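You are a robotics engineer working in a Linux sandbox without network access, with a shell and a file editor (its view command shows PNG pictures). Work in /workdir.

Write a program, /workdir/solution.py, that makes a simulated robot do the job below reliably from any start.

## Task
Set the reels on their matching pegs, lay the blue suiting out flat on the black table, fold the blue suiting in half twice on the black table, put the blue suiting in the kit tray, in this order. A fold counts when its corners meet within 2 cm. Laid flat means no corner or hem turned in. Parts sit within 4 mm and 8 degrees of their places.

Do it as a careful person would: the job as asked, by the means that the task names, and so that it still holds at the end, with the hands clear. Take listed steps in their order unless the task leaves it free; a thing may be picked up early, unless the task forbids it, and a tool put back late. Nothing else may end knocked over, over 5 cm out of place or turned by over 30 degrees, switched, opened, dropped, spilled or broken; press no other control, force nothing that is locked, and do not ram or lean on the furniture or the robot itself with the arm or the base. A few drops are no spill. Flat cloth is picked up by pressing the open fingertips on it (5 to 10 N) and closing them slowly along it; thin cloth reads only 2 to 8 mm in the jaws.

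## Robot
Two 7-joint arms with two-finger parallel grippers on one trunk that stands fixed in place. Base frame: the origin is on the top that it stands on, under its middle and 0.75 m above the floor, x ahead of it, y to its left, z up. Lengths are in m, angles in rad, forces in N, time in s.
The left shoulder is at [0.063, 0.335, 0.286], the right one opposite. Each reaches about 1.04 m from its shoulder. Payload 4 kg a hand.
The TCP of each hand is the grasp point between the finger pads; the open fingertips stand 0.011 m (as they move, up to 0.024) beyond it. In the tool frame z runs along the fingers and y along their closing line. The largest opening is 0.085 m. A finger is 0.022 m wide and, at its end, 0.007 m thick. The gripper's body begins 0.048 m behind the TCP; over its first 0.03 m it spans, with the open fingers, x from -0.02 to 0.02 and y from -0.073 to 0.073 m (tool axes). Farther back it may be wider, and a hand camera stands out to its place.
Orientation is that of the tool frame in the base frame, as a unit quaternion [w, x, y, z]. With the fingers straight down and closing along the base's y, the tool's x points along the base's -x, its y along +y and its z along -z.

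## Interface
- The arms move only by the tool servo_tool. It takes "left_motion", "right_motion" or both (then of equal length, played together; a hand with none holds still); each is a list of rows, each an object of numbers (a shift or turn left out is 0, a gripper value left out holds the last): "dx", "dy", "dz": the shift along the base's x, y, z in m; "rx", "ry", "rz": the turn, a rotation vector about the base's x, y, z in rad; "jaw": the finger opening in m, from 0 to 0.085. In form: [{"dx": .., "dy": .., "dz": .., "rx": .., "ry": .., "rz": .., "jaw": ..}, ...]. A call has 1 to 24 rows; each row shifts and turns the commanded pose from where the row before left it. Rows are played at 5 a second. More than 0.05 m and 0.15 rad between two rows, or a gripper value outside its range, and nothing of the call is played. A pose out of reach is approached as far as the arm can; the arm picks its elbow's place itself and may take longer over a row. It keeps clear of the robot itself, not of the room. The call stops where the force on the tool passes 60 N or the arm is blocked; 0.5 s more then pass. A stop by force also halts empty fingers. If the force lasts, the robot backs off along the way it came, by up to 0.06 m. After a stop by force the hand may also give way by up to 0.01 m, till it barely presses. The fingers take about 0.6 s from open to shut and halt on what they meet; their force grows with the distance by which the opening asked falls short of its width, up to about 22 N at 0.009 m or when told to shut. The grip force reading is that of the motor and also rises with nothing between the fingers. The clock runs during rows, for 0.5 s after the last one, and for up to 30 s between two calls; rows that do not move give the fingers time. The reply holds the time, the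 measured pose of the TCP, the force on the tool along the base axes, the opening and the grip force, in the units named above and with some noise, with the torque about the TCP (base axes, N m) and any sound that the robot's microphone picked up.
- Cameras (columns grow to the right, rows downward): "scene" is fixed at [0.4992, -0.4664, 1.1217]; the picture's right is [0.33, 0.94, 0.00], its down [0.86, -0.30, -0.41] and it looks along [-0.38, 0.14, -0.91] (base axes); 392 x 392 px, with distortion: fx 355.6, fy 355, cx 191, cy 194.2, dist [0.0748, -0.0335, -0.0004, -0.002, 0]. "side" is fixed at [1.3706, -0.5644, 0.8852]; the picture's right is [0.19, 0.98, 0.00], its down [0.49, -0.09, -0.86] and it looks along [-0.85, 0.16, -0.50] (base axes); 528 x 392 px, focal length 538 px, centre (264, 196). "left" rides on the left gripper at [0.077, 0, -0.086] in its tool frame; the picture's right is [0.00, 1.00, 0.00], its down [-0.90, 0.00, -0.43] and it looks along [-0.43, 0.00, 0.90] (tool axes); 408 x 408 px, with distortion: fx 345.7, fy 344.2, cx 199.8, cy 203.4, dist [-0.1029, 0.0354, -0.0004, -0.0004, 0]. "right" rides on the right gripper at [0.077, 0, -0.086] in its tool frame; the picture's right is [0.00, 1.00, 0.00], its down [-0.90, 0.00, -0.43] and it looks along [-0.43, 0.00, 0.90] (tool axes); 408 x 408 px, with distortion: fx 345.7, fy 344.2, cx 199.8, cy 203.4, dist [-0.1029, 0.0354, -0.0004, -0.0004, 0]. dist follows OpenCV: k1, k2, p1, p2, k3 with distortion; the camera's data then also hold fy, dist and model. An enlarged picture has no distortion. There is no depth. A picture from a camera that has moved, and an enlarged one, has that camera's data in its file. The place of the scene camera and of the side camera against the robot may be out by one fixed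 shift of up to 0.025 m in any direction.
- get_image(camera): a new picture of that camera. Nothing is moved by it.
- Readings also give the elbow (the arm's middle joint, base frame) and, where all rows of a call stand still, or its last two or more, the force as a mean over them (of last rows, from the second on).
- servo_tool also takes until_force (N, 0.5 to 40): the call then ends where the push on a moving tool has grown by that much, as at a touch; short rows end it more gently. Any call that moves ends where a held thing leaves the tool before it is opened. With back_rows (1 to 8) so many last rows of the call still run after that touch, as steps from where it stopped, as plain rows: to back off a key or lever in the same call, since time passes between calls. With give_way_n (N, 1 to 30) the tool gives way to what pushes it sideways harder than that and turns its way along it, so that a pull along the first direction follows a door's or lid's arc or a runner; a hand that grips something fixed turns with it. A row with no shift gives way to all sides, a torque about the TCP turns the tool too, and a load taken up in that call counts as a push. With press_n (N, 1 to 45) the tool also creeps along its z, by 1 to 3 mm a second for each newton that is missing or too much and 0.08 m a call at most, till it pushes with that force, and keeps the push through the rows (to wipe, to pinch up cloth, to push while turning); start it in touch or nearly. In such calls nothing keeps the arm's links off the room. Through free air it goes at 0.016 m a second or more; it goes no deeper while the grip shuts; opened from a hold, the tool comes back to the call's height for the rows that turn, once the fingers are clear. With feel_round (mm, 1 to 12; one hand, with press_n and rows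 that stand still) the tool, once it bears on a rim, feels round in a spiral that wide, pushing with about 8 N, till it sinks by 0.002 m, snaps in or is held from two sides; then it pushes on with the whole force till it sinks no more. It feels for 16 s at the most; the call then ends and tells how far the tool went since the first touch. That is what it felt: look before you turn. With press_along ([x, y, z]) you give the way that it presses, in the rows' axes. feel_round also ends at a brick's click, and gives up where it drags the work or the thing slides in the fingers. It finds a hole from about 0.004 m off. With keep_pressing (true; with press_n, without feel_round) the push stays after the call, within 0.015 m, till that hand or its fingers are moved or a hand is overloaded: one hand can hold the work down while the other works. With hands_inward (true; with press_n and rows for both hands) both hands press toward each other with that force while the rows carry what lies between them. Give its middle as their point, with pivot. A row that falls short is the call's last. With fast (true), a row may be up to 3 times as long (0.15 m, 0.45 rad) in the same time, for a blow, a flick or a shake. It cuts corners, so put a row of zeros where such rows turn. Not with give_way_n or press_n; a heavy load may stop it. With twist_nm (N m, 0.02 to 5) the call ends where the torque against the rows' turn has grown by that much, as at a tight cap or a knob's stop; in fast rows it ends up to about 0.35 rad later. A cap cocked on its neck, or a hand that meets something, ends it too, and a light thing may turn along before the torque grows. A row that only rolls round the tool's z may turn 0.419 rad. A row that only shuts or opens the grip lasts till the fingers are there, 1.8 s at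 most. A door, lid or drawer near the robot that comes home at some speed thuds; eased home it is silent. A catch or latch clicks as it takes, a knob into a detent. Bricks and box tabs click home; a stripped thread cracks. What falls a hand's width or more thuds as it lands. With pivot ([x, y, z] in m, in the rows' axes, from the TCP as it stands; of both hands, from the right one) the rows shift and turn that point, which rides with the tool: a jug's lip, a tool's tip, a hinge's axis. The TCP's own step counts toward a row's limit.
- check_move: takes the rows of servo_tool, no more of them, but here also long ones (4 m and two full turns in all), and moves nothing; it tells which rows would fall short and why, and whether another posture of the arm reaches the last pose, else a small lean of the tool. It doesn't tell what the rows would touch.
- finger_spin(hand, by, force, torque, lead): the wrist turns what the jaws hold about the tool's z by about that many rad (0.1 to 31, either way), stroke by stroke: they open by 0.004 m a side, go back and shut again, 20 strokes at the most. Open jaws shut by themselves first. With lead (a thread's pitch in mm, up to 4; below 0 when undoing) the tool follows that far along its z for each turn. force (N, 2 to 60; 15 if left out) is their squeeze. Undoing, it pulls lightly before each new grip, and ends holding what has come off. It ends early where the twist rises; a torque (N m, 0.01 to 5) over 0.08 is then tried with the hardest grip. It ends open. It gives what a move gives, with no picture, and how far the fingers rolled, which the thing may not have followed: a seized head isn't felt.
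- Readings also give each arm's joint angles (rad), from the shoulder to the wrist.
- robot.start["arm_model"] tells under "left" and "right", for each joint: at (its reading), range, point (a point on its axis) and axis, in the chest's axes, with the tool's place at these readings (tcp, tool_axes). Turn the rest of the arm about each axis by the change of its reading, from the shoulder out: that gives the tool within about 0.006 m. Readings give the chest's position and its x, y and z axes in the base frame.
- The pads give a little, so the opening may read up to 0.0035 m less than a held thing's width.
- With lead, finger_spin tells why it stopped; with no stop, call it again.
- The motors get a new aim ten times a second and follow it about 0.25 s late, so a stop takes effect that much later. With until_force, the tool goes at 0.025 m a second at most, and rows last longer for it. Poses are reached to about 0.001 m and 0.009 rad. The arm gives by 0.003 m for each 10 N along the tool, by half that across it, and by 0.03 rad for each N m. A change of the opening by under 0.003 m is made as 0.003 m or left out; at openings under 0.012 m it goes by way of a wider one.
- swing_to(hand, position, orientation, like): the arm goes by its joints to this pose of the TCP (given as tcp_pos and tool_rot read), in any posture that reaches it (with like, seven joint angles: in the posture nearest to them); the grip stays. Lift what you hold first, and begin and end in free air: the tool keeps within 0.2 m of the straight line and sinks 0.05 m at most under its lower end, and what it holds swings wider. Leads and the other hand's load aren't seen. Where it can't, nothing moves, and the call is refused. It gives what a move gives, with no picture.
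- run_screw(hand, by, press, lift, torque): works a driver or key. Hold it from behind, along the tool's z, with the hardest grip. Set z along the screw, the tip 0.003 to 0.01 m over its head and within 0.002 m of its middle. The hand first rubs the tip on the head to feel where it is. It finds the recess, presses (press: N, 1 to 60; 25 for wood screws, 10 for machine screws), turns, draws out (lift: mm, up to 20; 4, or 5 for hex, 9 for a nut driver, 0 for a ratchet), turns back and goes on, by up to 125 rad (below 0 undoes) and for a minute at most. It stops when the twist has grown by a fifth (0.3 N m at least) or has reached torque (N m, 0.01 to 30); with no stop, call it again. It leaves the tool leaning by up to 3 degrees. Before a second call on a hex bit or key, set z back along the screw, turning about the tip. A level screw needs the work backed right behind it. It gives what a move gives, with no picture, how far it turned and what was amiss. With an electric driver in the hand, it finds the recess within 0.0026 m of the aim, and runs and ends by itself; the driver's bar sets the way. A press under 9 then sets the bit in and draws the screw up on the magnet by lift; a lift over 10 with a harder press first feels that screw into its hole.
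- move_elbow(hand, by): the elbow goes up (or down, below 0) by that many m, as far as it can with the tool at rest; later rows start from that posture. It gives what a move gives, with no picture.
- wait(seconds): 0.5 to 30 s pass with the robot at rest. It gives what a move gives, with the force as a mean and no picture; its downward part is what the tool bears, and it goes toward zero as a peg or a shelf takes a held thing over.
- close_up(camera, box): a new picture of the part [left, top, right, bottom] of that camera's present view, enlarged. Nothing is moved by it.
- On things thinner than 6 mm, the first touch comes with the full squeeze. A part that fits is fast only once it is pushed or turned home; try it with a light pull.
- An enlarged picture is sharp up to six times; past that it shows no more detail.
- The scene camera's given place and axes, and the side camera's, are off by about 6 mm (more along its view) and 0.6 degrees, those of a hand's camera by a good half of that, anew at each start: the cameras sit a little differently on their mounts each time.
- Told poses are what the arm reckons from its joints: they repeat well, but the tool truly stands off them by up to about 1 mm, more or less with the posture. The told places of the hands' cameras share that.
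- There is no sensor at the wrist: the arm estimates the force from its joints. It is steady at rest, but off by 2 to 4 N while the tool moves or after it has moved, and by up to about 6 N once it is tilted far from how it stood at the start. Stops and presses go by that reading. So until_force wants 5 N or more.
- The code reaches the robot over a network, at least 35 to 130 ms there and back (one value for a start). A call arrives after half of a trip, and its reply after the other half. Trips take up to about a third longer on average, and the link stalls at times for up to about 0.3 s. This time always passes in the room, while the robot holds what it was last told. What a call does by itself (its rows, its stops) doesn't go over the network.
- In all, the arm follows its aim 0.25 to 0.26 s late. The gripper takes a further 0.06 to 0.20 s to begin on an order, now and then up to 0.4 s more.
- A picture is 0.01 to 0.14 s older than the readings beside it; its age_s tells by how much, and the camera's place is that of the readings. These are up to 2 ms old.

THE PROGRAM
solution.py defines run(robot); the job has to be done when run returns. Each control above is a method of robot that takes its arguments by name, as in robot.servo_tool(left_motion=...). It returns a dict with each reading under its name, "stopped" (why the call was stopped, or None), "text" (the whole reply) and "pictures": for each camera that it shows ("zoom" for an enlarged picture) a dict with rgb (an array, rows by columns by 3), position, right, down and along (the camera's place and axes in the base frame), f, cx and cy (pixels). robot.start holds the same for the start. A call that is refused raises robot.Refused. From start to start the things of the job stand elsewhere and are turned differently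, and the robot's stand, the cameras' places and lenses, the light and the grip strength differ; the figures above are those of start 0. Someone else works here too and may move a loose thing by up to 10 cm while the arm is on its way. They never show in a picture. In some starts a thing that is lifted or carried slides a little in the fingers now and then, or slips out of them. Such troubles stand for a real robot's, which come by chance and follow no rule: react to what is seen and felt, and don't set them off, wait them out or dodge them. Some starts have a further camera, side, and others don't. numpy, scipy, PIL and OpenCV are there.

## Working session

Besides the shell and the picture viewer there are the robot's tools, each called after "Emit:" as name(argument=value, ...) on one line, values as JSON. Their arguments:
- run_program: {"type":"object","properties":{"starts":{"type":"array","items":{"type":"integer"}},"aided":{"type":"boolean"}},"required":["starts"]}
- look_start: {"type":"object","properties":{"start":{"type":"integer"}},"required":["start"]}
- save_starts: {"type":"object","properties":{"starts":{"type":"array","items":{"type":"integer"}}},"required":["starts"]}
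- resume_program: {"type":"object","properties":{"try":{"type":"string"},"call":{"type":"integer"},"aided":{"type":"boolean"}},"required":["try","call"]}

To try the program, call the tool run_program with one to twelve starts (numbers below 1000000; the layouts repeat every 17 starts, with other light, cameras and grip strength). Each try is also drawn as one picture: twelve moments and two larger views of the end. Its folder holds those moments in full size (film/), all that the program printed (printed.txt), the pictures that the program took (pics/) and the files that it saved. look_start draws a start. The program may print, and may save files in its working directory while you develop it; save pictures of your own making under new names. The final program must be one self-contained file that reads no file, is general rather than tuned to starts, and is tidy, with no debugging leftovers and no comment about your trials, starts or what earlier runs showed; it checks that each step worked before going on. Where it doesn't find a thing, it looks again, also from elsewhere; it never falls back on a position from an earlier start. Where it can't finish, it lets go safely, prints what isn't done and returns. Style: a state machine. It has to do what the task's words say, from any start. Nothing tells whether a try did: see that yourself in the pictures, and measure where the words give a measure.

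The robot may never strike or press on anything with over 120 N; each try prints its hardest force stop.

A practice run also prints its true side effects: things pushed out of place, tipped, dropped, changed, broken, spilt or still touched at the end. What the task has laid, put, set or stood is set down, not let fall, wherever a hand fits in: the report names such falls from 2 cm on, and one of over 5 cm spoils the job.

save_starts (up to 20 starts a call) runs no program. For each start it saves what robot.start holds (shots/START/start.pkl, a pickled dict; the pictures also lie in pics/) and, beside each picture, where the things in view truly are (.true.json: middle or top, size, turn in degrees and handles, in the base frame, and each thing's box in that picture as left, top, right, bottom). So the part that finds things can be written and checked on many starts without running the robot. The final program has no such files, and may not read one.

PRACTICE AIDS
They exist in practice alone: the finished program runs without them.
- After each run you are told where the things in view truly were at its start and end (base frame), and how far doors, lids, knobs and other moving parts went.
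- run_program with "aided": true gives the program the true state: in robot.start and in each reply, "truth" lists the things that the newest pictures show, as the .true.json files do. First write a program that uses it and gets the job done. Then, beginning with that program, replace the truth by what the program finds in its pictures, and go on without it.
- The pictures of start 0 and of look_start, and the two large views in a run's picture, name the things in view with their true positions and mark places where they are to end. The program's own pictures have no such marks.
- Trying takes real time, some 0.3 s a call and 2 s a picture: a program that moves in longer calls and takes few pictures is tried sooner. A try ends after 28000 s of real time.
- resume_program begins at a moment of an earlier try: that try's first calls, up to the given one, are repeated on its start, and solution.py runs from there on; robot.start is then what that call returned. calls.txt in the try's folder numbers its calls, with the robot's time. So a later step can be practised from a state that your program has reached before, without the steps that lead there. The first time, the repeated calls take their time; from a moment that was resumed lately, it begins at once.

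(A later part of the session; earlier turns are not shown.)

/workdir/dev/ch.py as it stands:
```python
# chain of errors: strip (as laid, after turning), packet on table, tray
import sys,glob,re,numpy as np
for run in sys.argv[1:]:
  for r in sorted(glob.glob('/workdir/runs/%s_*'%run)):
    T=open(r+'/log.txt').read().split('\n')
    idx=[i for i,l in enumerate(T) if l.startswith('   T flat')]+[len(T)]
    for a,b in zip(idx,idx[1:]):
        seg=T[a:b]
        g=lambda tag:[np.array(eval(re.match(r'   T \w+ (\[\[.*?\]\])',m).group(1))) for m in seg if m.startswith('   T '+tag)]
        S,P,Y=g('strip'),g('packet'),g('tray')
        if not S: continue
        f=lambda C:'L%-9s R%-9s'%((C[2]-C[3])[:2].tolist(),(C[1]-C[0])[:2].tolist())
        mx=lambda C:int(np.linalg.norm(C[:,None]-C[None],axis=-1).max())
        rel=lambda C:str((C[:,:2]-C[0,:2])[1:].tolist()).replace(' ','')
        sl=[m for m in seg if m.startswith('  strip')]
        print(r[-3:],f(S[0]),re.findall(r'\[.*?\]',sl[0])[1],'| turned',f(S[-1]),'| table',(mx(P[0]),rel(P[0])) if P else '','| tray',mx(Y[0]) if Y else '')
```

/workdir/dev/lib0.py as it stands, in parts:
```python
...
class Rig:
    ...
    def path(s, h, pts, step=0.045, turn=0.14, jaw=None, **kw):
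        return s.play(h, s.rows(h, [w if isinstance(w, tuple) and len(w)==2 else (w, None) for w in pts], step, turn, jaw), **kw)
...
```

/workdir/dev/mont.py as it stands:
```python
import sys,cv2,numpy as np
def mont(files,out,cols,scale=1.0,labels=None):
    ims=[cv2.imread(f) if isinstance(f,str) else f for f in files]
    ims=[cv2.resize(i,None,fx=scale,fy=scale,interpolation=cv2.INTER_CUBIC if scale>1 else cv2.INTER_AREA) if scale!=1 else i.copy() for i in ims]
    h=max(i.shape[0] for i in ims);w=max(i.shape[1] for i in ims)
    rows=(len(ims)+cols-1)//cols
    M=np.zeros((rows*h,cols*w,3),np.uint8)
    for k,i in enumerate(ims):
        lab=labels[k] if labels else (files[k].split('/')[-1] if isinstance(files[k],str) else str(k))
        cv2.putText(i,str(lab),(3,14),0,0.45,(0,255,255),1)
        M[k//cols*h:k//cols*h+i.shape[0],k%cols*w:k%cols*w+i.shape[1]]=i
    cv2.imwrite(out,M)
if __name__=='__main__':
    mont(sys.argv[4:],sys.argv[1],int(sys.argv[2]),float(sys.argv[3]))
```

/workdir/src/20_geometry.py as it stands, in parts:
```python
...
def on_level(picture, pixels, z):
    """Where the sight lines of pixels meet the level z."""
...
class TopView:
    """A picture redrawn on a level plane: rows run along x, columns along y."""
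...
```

Emit:
run_program(starts=[625,626,627,628,629,630,631,632,633,634,635,636], aided=true)

```text
start 625: the program ran to its end; ended at 494 s after 254 calls; force stops 0; side effects: none; picture: runs/067_start625/film.png
truly, at the start (base frame, m): kit tray middle [0.204, -0.096, 0.02], turned -172.0 degrees; cream thread reel middle [0.144, -0.034, 0.031], turned -172.0 degrees; teal thread reel middle [0.249, -0.027, 0.031], turned -172.0 degrees; orange thread reel middle [0.248, -0.11, 0.031], turned -172.0 degrees; purple thread reel middle [0.15, -0.116, 0.031], turned -172.0 degrees; blue suiting middle [0.029, -0.827, 0.015], its own corners [[-0.064, -0.821, 0.001], [0.007, -0.726, 0.0], [0.001, -0.757, 0.011], [0.103, -0.94, -0.003]], 28% lying open; black table top [-0.057, -0.129, 0.0], turned 90.0 degrees; kit tray top [0.2, -0.066, 0.005], turned -172.0 degrees
truly, at the end (base frame, m): kit tray middle [0.204, -0.096, 0.02], turned -172.0 degrees; cream thread reel middle [0.303, -0.195, 0.031], turned -171.0 degrees; teal thread reel middle [0.249, -0.203, 0.031], turned -171.0 degrees; orange thread reel middle [0.193, -0.212, 0.031], turned -172.0 degrees; purple thread reel middle [0.139, -0.22, 0.031], turned -172.0 degrees; blue suiting middle [0.203, -0.075, 0.007], its own corners [[0.286, -0.125, 0.007], [0.288, -0.128, 0.005], [0.284, -0.129, 0.008], [0.288, -0.126, 0.008]], 27% lying open; black table top [-0.057, -0.129, 0.0], turned 90.0 degrees; kit tray top [0.2, -0.066, 0.005], turned -172.0 degrees
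done

start 626: the program ran to its end; ended at 487 s after 248 calls; force stops 0; side effects: none; picture: runs/067_start626/film.png
truly, at the start (base frame, m): kit tray middle [0.193, -0.047, 0.02], turned 8.0 degrees; cream thread reel middle [0.252, -0.11, 0.031], turned 8.0 degrees; teal thread reel middle [0.147, -0.116, 0.031], turned 8.0 degrees; orange thread reel middle [0.149, -0.033, 0.031], turned 8.0 degrees; purple thread reel middle [0.247, -0.028, 0.031], turned 8.0 degrees; blue suiting middle [0.05, -0.819, 0.014], its own corners [[-0.032, -0.841, 0.003], [-0.031, -0.749, 0.012], [-0.005, -0.76, 0.01], [0.165, -0.864, 0.001]], 28% lying open; black table top [-0.057, -0.128, 0.0], turned 90.0 degrees; kit tray top [0.197, -0.077, 0.005], turned 8.0 degrees
truly, at the end (base frame, m): kit tray middle [0.193, -0.047, 0.02], turned 8.0 degrees; cream thread reel middle [0.097, 0.053, 0.031], turned 8.0 degrees; teal thread reel middle [0.151, 0.061, 0.031], turned 8.0 degrees; orange thread reel middle [0.205, 0.068, 0.031], turned 8.0 degrees; purple thread reel middle [0.259, 0.075, 0.031], turned 7.0 degrees; blue suiting middle [0.199, -0.082, 0.007], its own corners [[0.284, -0.134, 0.005], [0.284, -0.134, 0.006], [0.286, -0.132, 0.006], [0.276, -0.133, 0.011]], 27% lying open; black table top [-0.057, -0.128, 0.0], turned 90.0 degrees; kit tray top [0.197, -0.077, 0.005], turned 8.0 degrees
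done

start 627: the program ran to its end; ended at 545 s after 276 calls; force stops 0; side effects: none; picture: runs/067_start627/film.png
truly, at the start (base frame, m): kit tray middle [0.219, -0.066, 0.02], turned 11.0 degrees; cream thread reel middle [0.281, -0.125, 0.031], turned 11.0 degrees; teal thread reel middle [0.177, -0.137, 0.031], turned 11.0 degrees; orange thread reel middle [0.174, -0.054, 0.031], turned 11.0 degrees; purple thread reel middle [0.272, -0.043, 0.031], turned 11.0 degrees; blue suiting middle [0.103, -0.827, 0.013], its own corners [[0.011, -0.819, 0.0], [0.064, -0.729, 0.0], [0.069, -0.783, 0.008], [0.191, -0.947, -0.003]], 32% lying open; black table top [-0.057, -0.129, 0.0], turned 90.0 degrees; kit tray top [0.225, -0.096, 0.005], turned 11.0 degrees
truly, at the end (base frame, m): kit tray middle [0.219, -0.066, 0.02], turned 11.0 degrees; cream thread reel middle [0.117, 0.029, 0.031], turned 11.0 degrees; teal thread reel middle [0.171, 0.039, 0.031], turned 11.0 degrees; orange thread reel middle [0.224, 0.05, 0.031], turned 11.0 degrees; purple thread reel middle [0.279, 0.061, 0.031], turned 11.0 degrees; blue suiting middle [0.226, -0.095, 0.007], its own corners [[0.316, -0.14, 0.006], [0.315, -0.141, 0.006], [0.314, -0.14, 0.005], [0.308, -0.143, 0.007]], 26% lying open; black table top [-0.057, -0.129, 0.0], turned 90.0 degrees; kit tray top [0.225, -0.096, 0.005], turned 11.0 degrees
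done

start 628: the program ran to its end; ended at 1104 s after 533 calls; force stops 0; side effects: none; picture: runs/067_start628/film.png
truly, at the start (base frame, m): kit tray middle [0.234, -0.107, 0.02], turned 1.0 degrees; cream thread reel middle [0.286, -0.176, 0.031], turned 1.0 degrees; teal thread reel middle [0.18, -0.17, 0.031], turned 1.0 degrees; orange thread reel middle [0.192, -0.088, 0.031], turned 1.0 degrees; purple thread reel middle [0.29, -0.094, 0.031], turned 1.0 degrees; blue suiting middle [0.036, -0.708, 0.012], its own corners [[-0.044, -0.736, 0.0], [-0.028, -0.631, 0.0], [0.005, -0.647, 0.034], [0.156, -0.796, 0.0]], 35% lying open; black table top [-0.057, -0.128, 0.0], turned 90.0 degrees; kit tray top [0.235, -0.137, 0.005], turned 1.0 degrees
truly, at the end (base frame, m): kit tray middle [0.234, -0.107, 0.02], turned 1.0 degrees; cream thread reel middle [0.15, 0.004, 0.031], turned 2.0 degrees; teal thread reel middle [0.205, 0.005, 0.031], turned 1.0 degrees; orange thread reel middle [0.26, 0.006, 0.031], turned 1.0 degrees; purple thread reel middle [0.314, 0.008, 0.031], turned 1.0 degrees; blue suiting middle [0.238, -0.141, 0.007], its own corners [[0.313, -0.204, 0.006], [0.313, -0.2, 0.013], [0.309, -0.207, 0.012], [0.314, -0.204, 0.005]], 26% lying open; black table top [-0.057, -0.128, 0.0], turned 90.0 degrees; kit tray top [0.235, -0.137, 0.005], turned 1.0 degrees; narrow cloth offcut middle [-0.065, -0.171, 0.001], its own corners [[0.005, -0.225, 0.001], [-0.049, -0.122, 0.002], [-0.132, -0.151, 0.0], [-0.134, -0.205, 0.012]], 100% lying open
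not done: put it in the tray

start 629: the program ran to its end; ended at 435 s after 220 calls; force stops 0; side effects: none; picture: runs/067_start629/film.png
truly, at the start (base frame, m): kit tray middle [0.19, -0.056, 0.02], turned -4.0 degrees; cream thread reel middle [0.235, -0.129, 0.031], turned -4.0 degrees; teal thread reel middle [0.131, -0.114, 0.031], turned -4.0 degrees; orange thread reel middle [0.149, -0.033, 0.031], turned -4.0 degrees; purple thread reel middle [0.246, -0.048, 0.031], turned -4.0 degrees; blue suiting middle [0.043, -0.79, 0.013], its own corners [[-0.052, -0.8, 0.0], [-0.028, -0.708, 0.0], [0.006, -0.696, 0.003], [0.137, -0.892, 0.0]], 33% lying open; black table top [-0.057, -0.129, 0.0], turned 90.0 degrees; kit tray top [0.188, -0.086, 0.005], turned -4.0 degrees
truly, at the end (base frame, m): kit tray middle [0.19, -0.056, 0.02], turned -4.0 degrees; cream thread reel middle [0.114, 0.061, 0.031], turned -4.0 degrees; teal thread reel middle [0.169, 0.057, 0.031], turned -4.0 degrees; orange thread reel middle [0.225, 0.053, 0.031], turned -4.0 degrees; purple thread reel middle [0.279, 0.05, 0.031], turned -4.0 degrees; blue suiting middle [0.188, -0.089, 0.007], its own corners [[0.263, -0.156, 0.005], [0.258, -0.157, 0.006], [0.265, -0.153, 0.006], [0.257, -0.15, 0.007]], 27% lying open; black table top [-0.057, -0.129, 0.0], turned 90.0 degrees; kit tray top [0.188, -0.086, 0.005], turned -4.0 degrees
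done

start 630: the program ran to its end; ended at 521 s after 265 calls; force stops 0; side effects: none; picture: runs/067_start630/film.png
truly, at the start (base frame, m): kit tray middle [0.199, -0.074, 0.02], turned 3.0 degrees; cream thread reel middle [0.252, -0.142, 0.031], turned 3.0 degrees; teal thread reel middle [0.147, -0.139, 0.031], turned 3.0 degrees; orange thread reel middle [0.156, -0.056, 0.031], turned 3.0 degrees; purple thread reel middle [0.254, -0.06, 0.031], turned 3.0 degrees; blue suiting middle [0.022, -0.807, 0.014], its own corners [[-0.07, -0.821, 0.0], [-0.02, -0.708, 0.0], [-0.008, -0.748, 0.003], [0.1, -0.916, 0.0]], 28% lying open; black table top [-0.057, -0.128, 0.0], turned 90.0 degrees; kit tray top [0.2, -0.105, 0.005], turned 3.0 degrees
truly, at the end (base frame, m): kit tray middle [0.199, -0.074, 0.02], turned 3.0 degrees; cream thread reel middle [0.111, 0.034, 0.031], turned 2.0 degrees; teal thread reel middle [0.166, 0.037, 0.031], turned 3.0 degrees; orange thread reel middle [0.221, 0.039, 0.031], turned 2.0 degrees; purple thread reel middle [0.277, 0.042, 0.031], turned 2.0 degrees; blue suiting middle [0.204, -0.108, 0.007], its own corners [[0.284, -0.169, 0.006], [0.283, -0.168, 0.005], [0.277, -0.172, 0.007], [0.284, -0.168, 0.007]], 26% lying open; black table top [-0.057, -0.128, 0.0], turned 90.0 degrees; kit tray top [0.2, -0.105, 0.005], turned 3.0 degrees
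done

start 631: the program ran to its end; ended at 1117 s after 541 calls; force stops 0; side effects: none; picture: runs/067_start631/film.png
truly, at the start (base frame, m): kit tray middle [0.221, -0.154, 0.02], turned 89.0 degrees; cream thread reel middle [0.292, -0.105, 0.031], turned 89.0 degrees; teal thread reel middle [0.283, -0.21, 0.031], turned 89.0 degrees; orange thread reel middle [0.201, -0.196, 0.031], turned 89.0 degrees; purple thread reel middle [0.21, -0.098, 0.031], turned 89.0 degrees; blue suiting middle [0.09, -0.758, 0.013], its own corners [[0.029, -0.821, 0.004], [0.01, -0.695, 0.014], [0.05, -0.722, 0.02], [0.215, -0.829, 0.0]], 32% lying open; black table top [-0.057, -0.128, 0.0], turned 90.0 degrees; kit tray top [0.252, -0.155, 0.005], turned 89.0 degrees
truly, at the end (base frame, m): kit tray middle [0.221, -0.154, 0.02], turned 89.0 degrees; cream thread reel middle [0.108, -0.236, 0.031], turned 89.0 degrees; teal thread reel middle [0.109, -0.181, 0.031], turned 90.0 degrees; orange thread reel middle [0.11, -0.125, 0.031], turned 90.0 degrees; purple thread reel middle [0.11, -0.071, 0.031], turned 90.0 degrees; blue suiting middle [0.217, -0.583, 0.001], its own corners [[0.068, -0.729, 0.002], [0.365, -0.725, 0.0], [0.367, -0.442, 0.003], [0.106, -0.465, 0.0]], 98% lying open; black table top [-0.057, -0.128, 0.0], turned 90.0 degrees; kit tray top [0.252, -0.155, 0.005], turned 89.0 degrees; small card sheet middle [-0.107, -0.345, 0.0], its own corners [[0.025, -0.47, 0.0], [-0.034, -0.179, 0.0], [-0.24, -0.221, 0.001], [-0.18, -0.512, 0.0]], 100% lying open; large card sheet middle [-0.27, -0.354, 0.036], its own corners [[-0.086, -0.502, 0.001], [-0.111, -0.2, 0.005], [-0.486, -0.221, 0.057], [-0.4, -0.519, 0.052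]], 100% lying open
survey_tray: the tray isn't where it was
spread: stopped in row 5 (left hand): the held thing left the tool; the commanded pose is now the measured one
not done: lay the suiting flat; fold it twice; put it in the tray

start 632: the program ran to its end; ended at 429 s after 211 calls; force stops 0; side effects: none; picture: runs/067_start632/film.png
truly, at the start (base frame, m): kit tray middle [0.226, -0.1, 0.02], turned 172.0 degrees; cream thread reel middle [0.186, -0.024, 0.031], turned 172.0 degrees; teal thread reel middle [0.289, -0.047, 0.031], turned 172.0 degrees; orange thread reel middle [0.264, -0.126, 0.031], turned 172.0 degrees; purple thread reel middle [0.168, -0.104, 0.031], turned 172.0 degrees; blue suiting middle [0.095, -0.826, 0.014], its own corners [[0.005, -0.848, 0.002], [0.021, -0.738, 0.0], [0.055, -0.762, 0.001], [0.211, -0.891, 0.0]], 29% lying open; black table top [-0.057, -0.128, 0.0], turned 90.0 degrees; kit tray top [0.23, -0.07, 0.005], turned 172.0 degrees
truly, at the end (base frame, m): kit tray middle [0.226, -0.1, 0.02], turned 172.0 degrees; cream thread reel middle [0.292, -0.223, 0.031], turned 171.0 degrees; teal thread reel middle [0.236, -0.214, 0.031], turned 172.0 degrees; orange thread reel middle [0.182, -0.206, 0.031], turned 172.0 degrees; purple thread reel middle [0.128, -0.198, 0.031], turned 172.0 degrees; blue suiting middle [0.232, -0.074, 0.007], its own corners [[0.3, -0.149, 0.005], [0.297, -0.148, 0.006], [0.303, -0.146, 0.006], [0.295, -0.143, 0.007]], 27% lying open; black table top [-0.057, -0.128, 0.0], turned 90.0 degrees; kit tray top [0.23, -0.07, 0.005], turned 172.0 degrees
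done

start 633: the program ran to its end; ended at 488 s after 247 calls; force stops 0; side effects: none; picture: runs/067_start633/film.png
truly, at the start (base frame, m): kit tray middle [0.22, -0.07, 0.02], turned -2.0 degrees; cream thread reel middle [0.268, -0.142, 0.031], turned -2.0 degrees; teal thread reel middle [0.163, -0.131, 0.031], turned -2.0 degrees; orange thread reel middle [0.179, -0.049, 0.031], turned -2.0 degrees; purple thread reel middle [0.277, -0.06, 0.031], turned -2.0 degrees; blue suiting middle [0.092, -0.765, 0.012], its own corners [[0.01, -0.77, 0.0], [0.044, -0.674, 0.0], [0.104, -0.668, 0.036], [0.184, -0.881, 0.0]], 37% lying open; black table top [-0.057, -0.129, 0.0], turned 90.0 degrees; kit tray top [0.219, -0.101, 0.005], turned -2.0 degrees
truly, at the end (base frame, m): kit tray middle [0.22, -0.07, 0.02], turned -2.0 degrees; cream thread reel middle [0.142, 0.045, 0.031], turned -2.0 degrees; teal thread reel middle [0.197, 0.042, 0.031], turned -2.0 degrees; orange thread reel middle [0.252, 0.041, 0.031], turned -2.0 degrees; purple thread reel middle [0.307, 0.038, 0.031], turned -2.0 degrees; blue suiting middle [0.218, -0.105, 0.007], its own corners [[0.294, -0.165, 0.005], [0.293, -0.173, 0.005], [0.291, -0.169, 0.006], [0.283, -0.17, 0.007]], 26% lying open; black table top [-0.057, -0.129, 0.0], turned 90.0 degrees; kit tray top [0.219, -0.101, 0.005], turned -2.0 degrees
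done

start 634: the program ran to its end; ended at 1103 s after 503 calls; force stops 0; side effects: none; picture: runs/067_start634/film.png
truly, at the start (base frame, m): kit tray middle [0.237, -0.073, 0.02], turned 9.0 degrees; cream thread reel middle [0.298, -0.134, 0.031], turned 9.0 degrees; teal thread reel middle [0.193, -0.143, 0.031], turned 9.0 degrees; orange thread reel middle [0.192, -0.06, 0.031], turned 9.0 degrees; purple thread reel middle [0.29, -0.053, 0.031], turned 9.0 degrees; blue suiting middle [0.078, -0.795, 0.015], its own corners [[-0.015, -0.844, 0.019], [0.003, -0.724, 0.018], [0.043, -0.719, 0.0], [0.185, -0.871, 0.0]], 29% lying open; black table top [-0.057, -0.129, 0.0], turned 90.0 degrees; kit tray top [0.242, -0.104, 0.005], turned 9.0 degrees
truly, at the end (base frame, m): kit tray middle [0.237, -0.073, 0.02], turned 9.0 degrees; cream thread reel middle [0.138, 0.024, 0.031], turned 9.0 degrees; teal thread reel middle [0.192, 0.032, 0.031], turned 9.0 degrees; orange thread reel middle [0.247, 0.042, 0.031], turned 9.0 degrees; purple thread reel middle [0.3, 0.05, 0.031], turned 9.0 degrees; blue suiting middle [0.244, -0.567, 0.011], its own corners [[0.344, -0.532, 0.001], [0.284, -0.634, 0.0], [0.216, -0.493, 0.006], [0.229, -0.656, 0.006]], 30% lying open; black table top [-0.057, -0.129, 0.0], turned 90.0 degrees; kit tray top [0.242, -0.104, 0.005], turned 9.0 degrees
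draw_back: too little of the suiting lies on the table
spread: stopped in row 21 (left hand): the held thing left the tool; the commanded pose is now the measured one
spread: stopped in row 7 (left hand): the held thing left the tool; the commanded pose is now the measured one
not done: lay the suiting flat; fold it twice; put it in the tray

start 635: the program ran to its end; ended at 465 s after 229 calls; force stops 0; side effects: none; picture: runs/067_start635/film.png
truly, at the start (base frame, m): kit tray middle [0.183, -0.093, 0.02], turned 179.0 degrees; cream thread reel middle [0.134, -0.022, 0.031], turned 179.0 degrees; teal thread reel middle [0.239, -0.032, 0.031], turned 179.0 degrees; orange thread reel middle [0.224, -0.114, 0.031], turned 179.0 degrees; purple thread reel middle [0.126, -0.104, 0.031], turned 179.0 degrees; blue suiting middle [0.063, -0.809, 0.013], its own corners [[-0.022, -0.846, 0.0], [0.011, -0.722, 0.0], [0.032, -0.721, 0.002], [0.159, -0.913, 0.0]], 33% lying open; black table top [-0.057, -0.229, 0.0], turned 90.0 degrees; kit tray top [0.183, -0.063, 0.005], turned 179.0 degrees
truly, at the end (base frame, m): kit tray middle [0.183, -0.093, 0.02], turned 179.0 degrees; cream thread reel middle [0.262, -0.206, 0.031], turned 179.0 degrees; teal thread reel middle [0.207, -0.205, 0.031], turned 179.0 degrees; orange thread reel middle [0.152, -0.204, 0.031], turned 179.0 degrees; purple thread reel middle [0.097, -0.203, 0.031], turned 179.0 degrees; blue suiting middle [0.184, -0.068, 0.007], its own corners [[0.26, -0.13, 0.005], [0.26, -0.135, 0.006], [0.261, -0.134, 0.006], [0.25, -0.134, 0.007]], 26% lying open; black table top [-0.057, -0.229, 0.0], turned 90.0 degrees; kit tray top [0.183, -0.063, 0.005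], turned 179.0 degrees
done

start 636: the program ran to its end; ended at 1108 s after 527 calls; force stops 0; side effects: none; picture: runs/067_start636/film.png
truly, at the start (base frame, m): kit tray middle [0.19, -0.018, 0.02], turned -174.0 degrees; cream thread reel middle [0.133, 0.046, 0.031], turned -174.0 degrees; teal thread reel middle [0.238, 0.05, 0.031], turned -174.0 degrees; orange thread reel middle [0.234, -0.033, 0.031], turned -174.0 degrees; purple thread reel middle [0.136, -0.036, 0.031], turned -174.0 degrees; blue suiting middle [0.013, -0.764, 0.014], its own corners [[-0.054, -0.803, 0.0], [-0.077, -0.708, 0.022], [-0.044, -0.712, 0.002], [0.14, -0.829, 0.0]], 29% lying open; black table top [-0.057, -0.129, 0.0], turned 90.0 degrees; kit tray top [0.187, 0.012, 0.005], turned -174.0 degrees
truly, at the end (base frame, m): kit tray middle [0.19, -0.018, 0.02], turned -174.0 degrees; cream thread reel middle [0.283, -0.121, 0.031], turned -174.0 degrees; teal thread reel middle [0.229, -0.127, 0.031], turned -174.0 degrees; orange thread reel middle [0.174, -0.132, 0.031], turned -174.0 degrees; purple thread reel middle [0.119, -0.138, 0.031], turned -174.0 degrees; blue suiting middle [0.211, -0.59, 0.001], its own corners [[0.145, -0.409, 0.004], [0.096, -0.636, 0.003], [0.289, -0.77, 0.009], [0.394, -0.516, -0.012]], 89% lying open; black table top [-0.057, -0.129, 0.0], turned 90.0 degrees; kit tray top [0.187, 0.012, 0.005], turned -174.0 degrees; small card sheet middle [-0.107, -0.345, 0.0], its own corners [[0.025, -0.47, 0.0], [-0.034, -0.179, 0.0], [-0.24, -0.221, 0.001], [-0.18, -0.512, 0.0]], 100% lying open; large card sheet middle [-0.27, -0.354, 0.036], its own corners [[-0.086, -0.502, 0.001], [-0.111, -0.2,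 0.005], [-0.486, -0.221, 0.057], [-0.4, -0.52, 0.052]], 100% lying open
spread: stopped in row 9 (right hand): the held thing left the tool; the commanded pose is now the measured one
pull_open: stopped in row 22 (right hand): the held thing left the tool; the commanded pose is now the measured one
not done: lay the suiting flat; fold it twice; put it in the tray
```

```bash
cd /workdir; python dev/ch.py 067; for s in 628 631 634 636; do echo == $s; grep -E "gap [0-9]|T strip|T packet|  strip|  packet|FLAT|in tray|T tray|^[a-z_]+: " runs/067_*$s/log.txt | cut -c1-200; done; grep -h -E "  gap [0-9]" runs/067_*/log.txt | tr '\n' ' '
```

```text
625 L[2, -5]   R[-4, -8]  [0.008, 0.003, 0.006] | turned L[-5, -2]  R[-9, 7]   | table (5, '[[1,-4],[-2,-2],[3,0]]') | tray 5
626 L[-2, -6]  R[-6, -4]  [0.006, 0.004, 0.004] | turned L[-6, 2]   R[-5, 5]   | table (9, '[[1,0],[-4,5],[3,2]]') | tray 11
627 L[-1, -4]  R[-3, 1]   [0.003, 0.002, 0.002] | turned L[-5, 1]   R[1, 3]    | table (6, '[[-1,1],[-4,2],[2,2]]') | tray 8
628 L[5, -3]   R[-4, -5]  [0.003, 0.002, 0.002] | turned L[-3, -5]  R[-6, 4]   | table (16, '[[-1,-2],[-8,-14],[-4,-10]]') | tray 
628 L[12, -5]  R[-5, -7]  [0.008, 0.003, 0.005] | turned L[-5, -12] R[-7, 7]   | table (8, '[[2,-2],[-2,-3],[3,3]]') | tray 
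629 L[-3, -8]  R[-3, -6]  [0.004, 0.003, 0.002] | turned L[-9, 3]   R[-7, 4]   | table (10, '[[5,0],[3,8],[10,4]]') | tray 8
630 L[4, -6]   R[-7, -3]  [0.003, 0.003, 0.005] | turned L[-6, -4]  R[-3, 9]   | table (6, '[[0,2],[-5,-2],[0,1]]') | tray 8
631 L[-6, -3]  R[-14, -5] [0.005, 0.004, 0.001] | turned L[-4, 5]   R[-6, 15]  | table (28, '[[-3,-9],[-13,-19],[-12,-25]]') | tray 
632 L[-2, -4]  R[-1, -6]  [0.003, 0.002, 0.001] | turned L[-4, 2]   R[-5, 1]   | table (6, '[[3,0],[1,6],[6,3]]') | tray 8
633 L[2, -7]   R[-9, -3]  [0.006, 0.003, 0.002] | turned L[-6, -2]  R[-3, 10]  | table (9, '[[2,6],[-7,4],[1,5]]') | tray 12
634 L[7, -11]  R[3, -9]   [0.008, 0.003, 0.0] | turned L[-10, -10] R[-8, -3]  | table  | tray 
634 L[1, -5]   R[0, -4]   [0.002, 0.002, 0.0] | turned L[-5, -1]  R[-5, 1]   | table (9, '[[2,-1],[-3,-6],[2,-5]]') | tray 
635 L[-1, -5]  R[-4, -1]  [0.004, 0.002, 0.0] | turned L[-6, 1]   R[-1, 5]   | table (9, '[[0,4],[-7,2],[2,1]]') | tray 11
636 L[7, -2]   R[-3, -1]  [0.004, 0.004, 0.0] | turned L[-3, -7]  R[-2, 2]   | table (17, '[[-11,-13],[-7,-9],[-5,-5]]') | tray 
636 L[-6, -6]  R[-4, 0]   [0.003, 0.002, 0.006] | turned L[-6, 6]   R[-1, 4]   | table (15, '[[-9,-13],[-9,-9],[-4,-15]]') | tray 
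== 628
in hand 1 [[1.2, -1.0]] disc [-1.1, -0.1] gap 0.0337 t 24.7
in hand 0 [[-0.1, -0.7]] disc [-2.1, 0.5] gap 0.0337 t 37.1
in hand 2 [[0.7, -0.6]] disc [-1.2, 0.7] gap 0.0337 t 51.9
in hand 3 [[1.4, -1.3]] disc [-0.9, 0.8] gap 0.034 t 67.0
  FLAT
   T strip [[382, -733, 0], [378, -738, 1], [380, -441, 5], [375, -438, 5]] open 0.5 top 0.011 R [-4, -5, 1] L [5, -3, 0]
  strip [0.144, 0.306, 0.15, 0.305] [0.003, 0.002, 0.002] 0.508
   T strip [[63, -606, 0], [57, -602, 1], [355, -590, 4], [358, -585, 5]] open 0.51 top 0.013 R [-6, 4, 1] L [-3, -5, -1]
  strip [0.305, 0.15, 0.297, 0.145] [0.006, 0.003, 0.003] 0.498
  gap 0 0.0067
  gap 1 0.006
   T packet [[365, -551, 2], [364, -553, 0], [357, -565, 1], [361, -561, 1]] open 0.27 top 0.013 rel [[3, 6, 1], [2, 4, -1], [-5, -8, 0], [-1, -4, 0]] max 16
  packet [0.149, 0.158, 0.151, 0.148] [0.004, 0.004, 0.002] 0.263 t 397.0
  FLAT
   T strip [[387, -695, 0], [382, -702, 7], [354, -413, 11], [342, -408, 13]] open 0.52 top 0.013 R [-5, -7, 7] L [12, -5, -2]
  strip [0.146, 0.301, 0.151, 0.301] [0.008, 0.003, 0.005] 0.507
   T strip [[69, -610, 0], [62, -603, 6], [355, -583, 10], [360, -571, 12]] open 0.51 top 0.012 R [-7, 7, 6] L [-5, -12, -2]
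  strip [0.301, 0.148, 0.295, 0.148] [0.008, 0.003, 0.0] 0.503
  gap 0 0.0105
  gap 1 0.0138
   T packet [[368, -577, 1], [370, -579, 0], [366, -580, 6], [371, -574, 7]] open 0.26 top 0.012 rel [[-1, 0, -2], [1, -2, -4], [-3, -2, 2], [2, 4, 4]] max 8
  packet [0.148, 0.148, 0.149, 0.151] [0.004, 0.001, 0.001] 0.255 t 1023.5
  gap 1 0.0054
== 631
in hand 1 [[0.1, 0.3]] disc [-0.3, 0.1] gap 0.0338 t 24.2
in hand 0 [[0.3, -0.0]] disc [-0.0, 0.4] gap 0.0334 t 37.8
in hand 2 [[-0.3, 0.1]] disc [-0.1, -0.1] gap 0.0334 t 51.8
in hand 3 [[0.5, 0.5]] disc [-0.1, 0.4] gap 0.0334 t 66.9
survey_tray: the tray isn't where it was 76.5
spread: stopped in row 5 (left hand): the held thing left the tool; the commanded pose is now the measured one 204.8
  FLAT
   T strip [[362, -711, 1], [348, -716, 0], [339, -429, 5], [345, -426, 5]] open 0.51 top 0.015 R [-14, -5, -1] L [-6, -3, 0]
  strip [0.145, 0.284, 0.145, 0.306] [0.005, 0.004, 0.001] 0.483
   T strip [[67, -601, 0], [61, -586, 0], [356, -563, 4], [360, -568, 5]] open 0.51 top 0.015 R [-6, 15, 0] L [-4, 5, -1]
  strip [0.295, 0.143, 0.292, 0.148] [0.007, 0.004, 0.0] 0.48
  gap 0 0.0158
  gap 1 0.0034
   T packet [[362, -529, 0], [359, -538, 1], [349, -548, 5], [350, -554, 4]] open 0.28 top 0.014 rel [[7, 13, -2], [4, 4, -2], [-6, -6, 2], [-5, -12, 2]] max 28
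  packet [0.153, 0.16, 0.148, 0.145] [0.017, 0.003, 0.011] 0.259 t 715.4
== 634
in hand 1 [[-0.8, 0.6]] disc [0.1, -0.3] gap 0.0335 t 24.2
in hand 0 [[-1.1, 0.1]] disc [-0.0, -1.4] gap 0.0335 t 38.5
in hand 2 [[3.2, 0.7]] disc [0.3, -0.8] gap 0.0335 t 53.0
in hand 3 [[-0.8, 0.4]] disc [0.3, -0.7] gap 0.0335 t 69.0
  FLAT
   T strip [[358, -704, 0], [361, -713, 0], [343, -422, 5], [336, -411, 0]] open 0.5 top 0.016 R [3, -9, 0] L [7, -11, 5]
  strip [0.145, 0.303, 0.138, 0.305] [0.008, 0.003, 0.0] 0.498
   T strip [[68, -608, 0], [60, -611, 0], [351, -576, 4], [361, -566, 0]] open 0.5 top 0.016 R [-8, -3, 0] L [-10, -10, 4]
  strip [0.304, 0.139, 0.296, 0.146] [0.01, 0.002, 0.001] 0.494
  gap 0 0.0
  gap 1 0.0197
draw_back: too little of the suiting lies on the table 415.8
spread: stopped in row 21 (left hand): the held thing left the tool; the commanded pose is now the measured one 607.8
  FLAT
   T strip [[377, -713, 3], [377, -717, 3], [370, -425, 5], [369, -420, 6]] open 0.51 top 0.01 R [0, -4, 0] L [1, -5, -1]
  strip [0.147, 0.298, 0.149, 0.3] [0.002, 0.002, 0.0] 0.504
   T strip [[64, -604, 5], [59, -603, 5], [354, -590, 4], [359, -589, 5]] open 0.51 top 0.01 R [-5, 1, 0] L [-5, -1, -1]
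  strip [0.295, 0.147, 0.294, 0.148] [0.003, 0.003, 0.004] 0.495
  gap 0 0.0009
  gap 1 0.0
   T packet [[365, -556, 1], [367, -557, 0], [362, -562, 7], [367, -561, 8]] open 0.27 top 0.012 rel [[0, 3, -3], [2, 2, -4], [-3, -3, 3], [2, -2, 4]] max 9
  packet [0.144, 0.153, 0.151, 0.149] [0.003, 0.003, 0.003] 0.255 t 1017.0
  gap 1 0.0204
spread: stopped in row 7 (left hand): the held thing left the tool; the commanded pose is now the measured one 1060.2
== 636
in hand 1 [[0.4, 0.5]] disc [0.9, -0.9] gap 0.0337 t 24.8
in hand 0 [[-0.3, -0.0]] disc [0.8, -0.4] gap 0.0337 t 37.6
in hand 2 [[-0.9, 0.7]] disc [0.2, -0.3] gap 0.0337 t 52.2
in hand 3 [[-0.9, 1.0]] disc [-0.0, 0.9] gap 0.0337 t 67.0
  FLAT
   T strip [[382, -727, 0], [379, -728, 1], [361, -435, 0], [354, -433, 1]] open 0.51 top 0.015 R [-3, -1, 1] L [7, -2, -1]
  strip [0.146, 0.3, 0.149, 0.309] [0.004, 0.004, 0.0] 0.514
   T strip [[61, -608, 0], [59, -606, 1], [354, -592, 0], [357, -585, 1]] open 0.51 top 0.014 R [-2, 2, 1] L [-3, -7, -1]
  strip [0.299, 0.148, 0.3, 0.15] [0.004, 0.008, 0.004] 0.501
  gap 0 0.0
  gap 1 0.0075
   T packet [[370, -560, 1], [359, -573, 0], [363, -569, 4], [365, -565, 2]] open 0.27 top 0.02 rel [[6, 7, -1], [-5, -6, -2], [-1, -2, 2], [1, 2, 0]] max 17
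  packet [0.155, 0.149, 0.155, 0.15] [0.006, 0.004, 0.003] 0.264 t 394.5
  gap 1 0.0178
spread: stopped in row 9 (right hand): the held thing left the tool; the commanded pose is now the measured one 495.5
  FLAT
   T strip [[385, -698, -1], [381, -698, 1], [365, -407, 8], [371, -401, 0]] open 0.52 top 0.012 R [-4, 0, 2] L [-6, -6, 8]
  strip [0.146, 0.303, 0.153, 0.307] [0.003, 0.002, 0.006] 0.515
   T strip [[64, -609, 0], [63, -605, 1], [355, -585, 8], [361, -591, 0]] open 0.51 top 0.011 R [-1, 4, 1] L [-6, 6, 8]
  strip [0.301, 0.15, 0.301, 0.15] [0.004, 0.006, 0.001] 0.504
  gap 0 0.0
  gap 1 0.0041
   T packet [[379, -543, 0], [370, -556, 0], [370, -552, 8], [375, -558, 1]] open 0.27 top 0.016 rel [[6, 9, -2], [-4, -4, -2], [-4, 0, 6], [2, -6, -1]] max 15
  packet [0.157, 0.149, 0.151, 0.149] [0.006, 0.003, 0.007] 0.264 t 968.3
pull_open: stopped in row 22 (right hand): the held thing left the tool; the commanded pose is now the measured one 984.2
  gap 0 0.0113   gap 1 0.0055   gap 1 0.0059   gap 0 0.0071   gap 1 0.0053   gap 1 0.0074   gap 0 0.0   gap 1 0.0011   gap 1 0.0014   gap 0 0.0067   gap 1 0.006   gap 0 0.0105   gap 1 0.0138   gap 1 0.0054   gap 0 0.0081   gap 1 0.0082   gap 1 0.0078   gap 0 0.0092   gap 1 0.006   gap 1 0.0055   gap 0 0.0158   gap 1 0.0034   gap 0 0.0   gap 1 0.0036   gap 1 0.0049   gap 0 0.01   gap 1 0.0042   gap 1 0.001   gap 0 0.0   gap 1 0.0197   gap 0 0.0009   gap 1 0.0   gap 1 0.0204   gap 0 0.0   gap 1 0.0056   gap 1 0.01   gap 0 0.0   gap 1 0.0075   gap 1 0.0178   gap 0 0.0   gap 1 0.0041 
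```

```bash
cd /workdir; cat dev/seq.sh; bash dev/seq.sh 067
```

```text
#!/bin/bash
# usage: seq.sh run : one line per start of what happened
for d in /workdir/runs/$1_*; do echo -n "${d##*start}: "; awk '/^look/{o=$4} /  quad/{printf "%s ", o} /  pull/{printf "P "} /  swivel/{printf "SW "} /  smooth/{printf "M "} /  draw in/{printf "D "} /  aside by/{printf "A "} /FLAT/{printf "FLAT "} /  spread/{printf ($6=="True"||$7=="True")?"W ":"s "} /^[a-z_]+: /{printf "<%s> ",substr($0,1,44)} /T strip/{if(!k){match($0,/R \[.*/); printf "%s ", substr($0,RSTART)}; k=1} /T flat/{k=0} /T packet/{printf "pk%s ",$NF} END{printf "t=%s",$NF}' $d/log.txt | tr -d ','; echo; done
625: 0.28 P 0.56 s 0.93 M 0.93 SW 0.94 W 0.98 FLAT R [-4 -8 1] L [2 -5 1] D pk5 t=493.9
626: 0.28 P 0.59 s D 0.98 M 0.98 W 0.99 A 1.0 FLAT D R [-6 -4 1] L [-2 -6 5] pk9 t=486.9
627: 0.32 P 0.68 s 0.77 SW D 0.78 A 0.78 W 0.96 s 0.99 A 0.99 FLAT R [-3 1 8] L [-1 -4 1] pk6 t=545.3
628: 0.35 P 0.83 W D 0.97 A 0.97 M 0.97 A 0.98 M 0.98 A 0.98 FLAT R [-4 -5 1] L [5 -3 0] pk16 P 0.26 s 0.21 P 0.23 s 0.42 s 0.33 P 0.35 s 0.44 s 0.62 s 0.8 W D 0.98 M 0.98 M 0.98 SW 0.98 W 0.99 A 0.99 M 0.99 A 0.99 FLAT R [-5 -7 7] L [12 -5 -2] pk8 t=1103.9
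629: 0.33 P 0.48 s 0.99 M 0.99 FLAT R [-3 -6 0] L [-3 -8 5] D pk10 t=435.4
630: 0.28 P 0.5 s D 0.97 M 0.97 s 0.97 FLAT D R [-7 -3 1] L [4 -6 4] D pk6 t=520.7
631: <survey_tray: the tray isn't where it was 76.> 0.32 P 0.82 W 0.88 s <spread: stopped in row 5 (left hand): the he> 0.18 P 0.35 s 0.4 s 0.38 P 0.36 s 0.34 P 0.37 s 0.58 s 0.85 SW 0.83 W 0.96 FLAT D R [-14 -5 -1] L [-6 -3 0] D pk28 P 0.33 s 0.44 s 0.56 s D 0.89 SW 0.76 W 0.88 SW 0.79 s D 0.9 SW 0.75 s 0.89 s t=1117.2
632: 0.29 P 0.62 W 0.99 A 0.99 FLAT R [-1 -6 1] L [-2 -4 1] D pk6 t=429.3
633: 0.37 P 0.9 W 0.94 A 0.94 M 0.93 A 0.93 W 1.0 FLAT R [-9 -3 4] L [2 -7 1] D pk9 t=487.5
634: 0.29 P 0.39 W D 0.97 s 0.99 FLAT R [3 -9 0] L [7 -11 5] P 0.38 s 0.48 s <draw_back: too little of the suiting lies on> 0.33 P 0.3 s 0.5 s 0.72 W 0.86 <spread: stopped in row 21 (left hand): the h> 0.2 P 0.41 s 0.53 s 0.67 s D 0.8 SW 0.79 W 0.99 FLAT R [0 -4 0] L [1 -5 -1] pk9 P 0.44 <spread: stopped in row 7 (left hand): the he> 0.26 P 0.3 t=1103.0
635: 0.33 P 0.81 W 0.95 s 0.98 M 0.98 FLAT R [-4 -1 3] L [-1 -5 1] pk9 t=465.0
636: 0.29 P 0.58 s 0.76 s 0.96 A 0.98 A 0.98 FLAT R [-3 -1 1] L [7 -2 -1] pk17 P 0.27 s 0.33 P 0.43 <spread: stopped in row 9 (right hand): the h> 0.23 P 0.35 s 0.47 s 0.83 SW 0.82 W D 0.96 A 0.98 M 0.98 M 0.98 A 0.98 W 1.0 M 1.0 A 1.0 FLAT R [-4 0 2] L [-6 -6 8] pk15 P <pull_open: stopped in row 22 (right hand): t> 0.2 P 0.33 s 0.55 s D t=1108.4
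```

```bash
cd /workdir; for s in 628 631 636; do echo == $s; awk '/  gap 1/{p=1} p{print} /T packet/{p=0}' runs/067_*$s/log.txt | grep -E "hem|T (pushed|gripped|hang|back|look|laid|left)|aside" | cut -c1-170 | head -26; done
```

```text
== 628
   T pushed [[106, -570, 0], [101, -566, 1], [396, -568, -6], [398, -564, -10]] open 0.5 top 0.013 
  hem {'left': [398.0, -426.0], 'right': [404.0, -566.0]}
   T gripped [[108, -570, 0], [103, -566, 1], [399, -568, 3], [401, -563, 4]] open 0.5 top 0.013 
   T hang [[458, -550, 10], [439, -551, 6], [426, -567, 296], [427, -563, 298]] open 0.09 top 0.303 R [-19, -1, -4] L [-1, -4, -2]
   T back [[400, -553, -2], [396, -554, -10], [250, -568, 143], [252, -563, 145]] open 0.29 top 0.149 
  hem {'left': [388.0, -411.0], 'right': [394.0, -552.0]}
   T look [[400, -553, -2], [396, -554, -10], [334, -568, 51], [335, -563, 54]] open 0.29 top 0.056 rel [[34, 6, -25], [30, 6, -33], [-32, -8, 28], [-31, -4, 31]] max 88
   T back [[398, -554, -1], [394, -555, -9], [250, -568, 143], [251, -563, 145]] open 0.29 top 0.149 
  hem {'left': [388.0, -411.0], 'right': [394.0, -552.0]}
   T look [[398, -554, -1], [395, -555, -9], [333, -567, 51], [334, -562, 53]] open 0.29 top 0.057 rel [[33, 6, -24], [30, 4, -32], [-32, -8, 28], [-31, -2, 30]] max 87
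   T back [[357, -553, 4], [357, -554, 0], [250, -568, 142], [251, -563, 144]] open 0.27 top 0.149 
  hem {'left': [350.0, -430.0], 'right': [359.0, -552.0]}
   T look [[358, -553, 4], [358, -554, 0], [333, -568, 52], [334, -563, 54]] open 0.27 top 0.057 rel [[12, 6, -24], [12, 6, -28], [-13, -8, 24], [-12, -4, 26]] max 59
   T laid [[364, -551, 5], [364, -553, 0], [350, -565, 17], [351, -561, 20]] open 0.27 top 0.024 rel [[7, 6, -6], [7, 4, -10], [-7, -8, 6], [-6, -4, 10]] max 25
  aside 0.003 382.7 [[-2.1, 0.7, -0.8], [-0.7, 3.7, 1.6]]
   T left [[365, -551, 2], [364, -553, 0], [357, -565, 1], [361, -561, 1]] open 0.27 top 0.013 rel [[3, 6, 1], [2, 4, -1], [-5, -8, 0], [-1, -4, 0]] max 16
   T pushed [[112, -574, 0], [105, -568, 6], [398, -568, -4], [405, -557, -4]] open 0.52 top 0.009 
  hem {'left': [399.0, -425.0], 'right': [406.0, -566.0]}
   T gripped [[112, -574, 0], [105, -568, 6], [400, -567, 4], [405, -561, 6]] open 0.52 top 0.012 
   T hang [[433, -563, 15], [426, -561, 13], [427, -566, 295], [431, -560, 300]] open 0.09 top 0.303 R [-7, 2, -2] L [-4, -6, -5]
   T back [[365, -578, 1], [368, -579, 0], [251, -567, 143], [255, -561, 147]] open 0.27 top 0.15 
  hem {'left': [372.0, -433.0], 'right': [369.0, -578.0]}
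   T look [[366, -578, 1], [368, -579, 0], [334, -567, 53], [337, -561, 59]] open 0.27 top 0.06 rel [[15, -7, -27], [17, -8, -28], [-17, 4, 25], [-14, 10, 31]] max 69
   T laid [[368, -578, 1], [370, -579, 0], [362, -577, 17], [366, -571, 22]] open 0.26 top 0.024 rel [[2, -2, -9], [4, -3, -10], [-4, -1, 7], [0, 5, 12]] max 23
  aside -0.008 1010.0 [[-2.8, -3.0, 0.4], [1.9, 7.9, 1.1]]
   T left [[368, -577, 1], [370, -579, 0], [366, -580, 6], [371, -574, 7]] open 0.26 top 0.012 rel [[-1, 0, -2], [1, -2, -4], [-3, -2, 2], [2, 4, 4]] max 8
== 631
   T pushed [[108, -577, 0], [103, -562, 0], [398, -561, 2], [400, -566, 3]] open 0.5 top 0.015 
  hem {'left': [394.0, -422.0], 'right': [397.0, -567.0]}
   T gripped [[121, -573, 0], [115, -557, 0], [399, -561, 2], [400, -565, 2]] open 0.49 top 0.018 
   T hang [[403, -552, 11], [403, -557, 14], [427, -561, 298], [429, -566, 299]] open 0.07 top 0.302 R [0, -5, 3] L [-2, 5, -1]
   T back [[371, -533, 0], [368, -541, 1], [251, -561, 143], [253, -565, 143]] open 0.27 top 0.146 
  hem {'left': [354.0, -417.0], 'right': [369.0, -544.0]}
   T look [[372, -533, 1], [368, -541, 0], [333, -560, 53], [334, -565, 54]] open 0.28 top 0.055 rel [[20, 17, -26], [16, 9, -27], [-19, -10, 26], [-18, -15, 27]] max 72
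   T laid [[381, -529, 0], [378, -537, 2], [365, -548, 19], [367, -553, 20]] open 0.28 top 0.021 rel [[8, 13, -10], [5, 5, -8], [-8, -6, 9], [-6, -11, 10]] max 34
  aside 0.012 691.4 [[0.2, -4.9, 3.5], [-0.7, 0.8, 0.4]]
   T left [[382, -529, 0], [378, -537, 0], [373, -545, 5], [374, -551, 3]] open 0.28 top 0.018 rel [[5, 12, -2], [1, 4, -2], [-4, -4, 3], [-3, -10, 1]] max 23
== 636
   T pushed [[108, -576, 0], [107, -574, 1], [395, -567, -10], [399, -560, -13]] open 0.5 top 0.014 
  hem {'left': [399.0, -421.0], 'right': [404.0, -564.0]}
   T gripped [[114, -576, 0], [113, -574, 1], [394, -566, 0], [394, -559, 0]] open 0.49 top 0.014 
   T hang [[397, -541, 2], [392, -558, 11], [421, -566, 292], [422, -559, 293]] open 0.07 top 0.302 R [-5, -17, 9] L [-1, -7, -1]
   T back [[368, -561, 1], [357, -574, 0], [246, -567, 138], [246, -560, 140]] open 0.28 top 0.148 
  hem {'left': [368.0, -425.0], 'right': [371.0, -571.0]}
   T look [[368, -561, 1], [357, -574, 0], [330, -566, 46], [330, -559, 48]] open 0.28 top 0.054 rel [[22, 4, -23], [11, -9, -24], [-16, -1, 22], [-16, 6, 24]] max 60
   T laid [[369, -561, 1], [357, -574, 0], [359, -572, 12], [359, -565, 14]] open 0.27 top 0.024 rel [[8, 7, -6], [-4, -6, -7], [-2, -4, 5], [-2, 3, 7]] max 18
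  aside -0.004 381.1 [[0.7, -5.4, 0.0], [-0.6, 1.5, -0.2]]
   T left [[370, -560, 1], [359, -573, 0], [363, -569, 4], [365, -565, 2]] open 0.27 top 0.02 rel [[6, 7, -1], [-5, -6, -2], [-1, -2, 2], [1, 2, 0]] max 17
  pair score 0.426 hem 0.52 [0.5, 0.9] False best 0.426 facing [-0.7, -0.7] stalls 0 left [0.229, -0.481] [106.0, 30.0]
  pair score 0.465 hem 0.85 [0.7, 1.0] False best 0.465 facing [0.9, 0.5] stalls 0 left [0.319, -0.464] [106.0, 30.0]
  pair score 0.364 hem 0.81 [0.5, 0.4] False best 0.364 facing [1.0, 0.2] stalls 0 left [0.299, -0.464] [74.0, 30.0]
  pair score 0.607 hem 0.83 [0.8, 1.0] False best 0.607 facing [-0.8, -0.6] stalls 0 left [0.166, -0.564] [82.0, 46.0]
  pair score 1.275 hem 0.94 [1.0, 1.0] True best 1.275 facing [-1.0, -0.0] stalls 0 left [0.109, -0.51] [66.0, 30.0]
  aside by -0.12
  aside by 0.097
  pair score 2.0 hem 0.94 [0.8, 0.9] True best 2.0 facing [-1.0, -0.0] stalls 0 left [0.102, -0.508] [58.0, 38.0]
  aside by 0.024
   T pushed [[108, -713, 0], [394, -715, -14], [403, -426, -2], [111, -419, 3]] open 0.98 top 0.006 
  hem {'left': [402.0, -419.0], 'right': [402.0, -715.0]}
   T gripped [[108, -713, 0], [393, -715, -1], [401, -422, 8], [111, -419, 3]] open 0.98 top 0.008 
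   T hang [[382, -703, 11], [423, -714, 294], [424, -422, 305], [356, -424, 24]] open 0.19 top 0.305 R [41, -11, 283] L [68, 2, 281]
   T back [[383, -697, 2], [244, -716, 139], [251, -423, 148], [363, -403, 0]] open 0.55 top 0.148 
  hem {'left': [365.0, -403.0], 'right': [382.0, -697.0]}
   T look [[383, -697, 2], [331, -714, 47], [330, -421, 58], [363, -403, 0]] open 0.54 top 0.058 
```

```bash
cd /workdir; cat > dev/cz2.py <<'E'
import sys,pickle,glob,re
sys.path.insert(0,'/workdir/dev')
from mont import mont
exec(''.join(open(f).read() for f in sorted(glob.glob('/workdir/src/*.py'))))
ims=[];lab=[]
for s in sys.argv[2:]:
  for r in sorted(glob.glob('/workdir/runs/%s_*%s'%(sys.argv[1],s))):
    L=pickle.load(open(r+'/log.pkl','rb'))
    gaps=re.findall(r'  gap (\d) ([\d.]+)\n',open(r+'/log.txt').read())
    for e,g in zip([e for e in L if e['tag']=='corner'],gaps):
        p=e['pic']; c=on_level(p,[[204,204]],0.002)[0]
        v=TopView(p,c,0.08,0.002,0.00025)
        im=np.ascontiguousarray((255*(np.clip(v.rgb/np.percentile(v.rgb,99),0,1))**0.8).astype(np.uint8)[...,::-1])
        for t in e['truth'] or []:
            if t['name']=='blue suiting':
                for c in np.array(t['own_corners']): cv2.circle(im,tuple(int(a) for a in ((c[:2]-v.origin)/v.step)[::-1]),2,(255,0,255),-1)
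        ims.append(im); lab.append('%s %s %s'%(r[-3:],*g))
mont(ims,'/workdir/view/a.png',4,1.0,lab)
E
python dev/cz2.py 067 634 636 631
```

```text
(no output)
```

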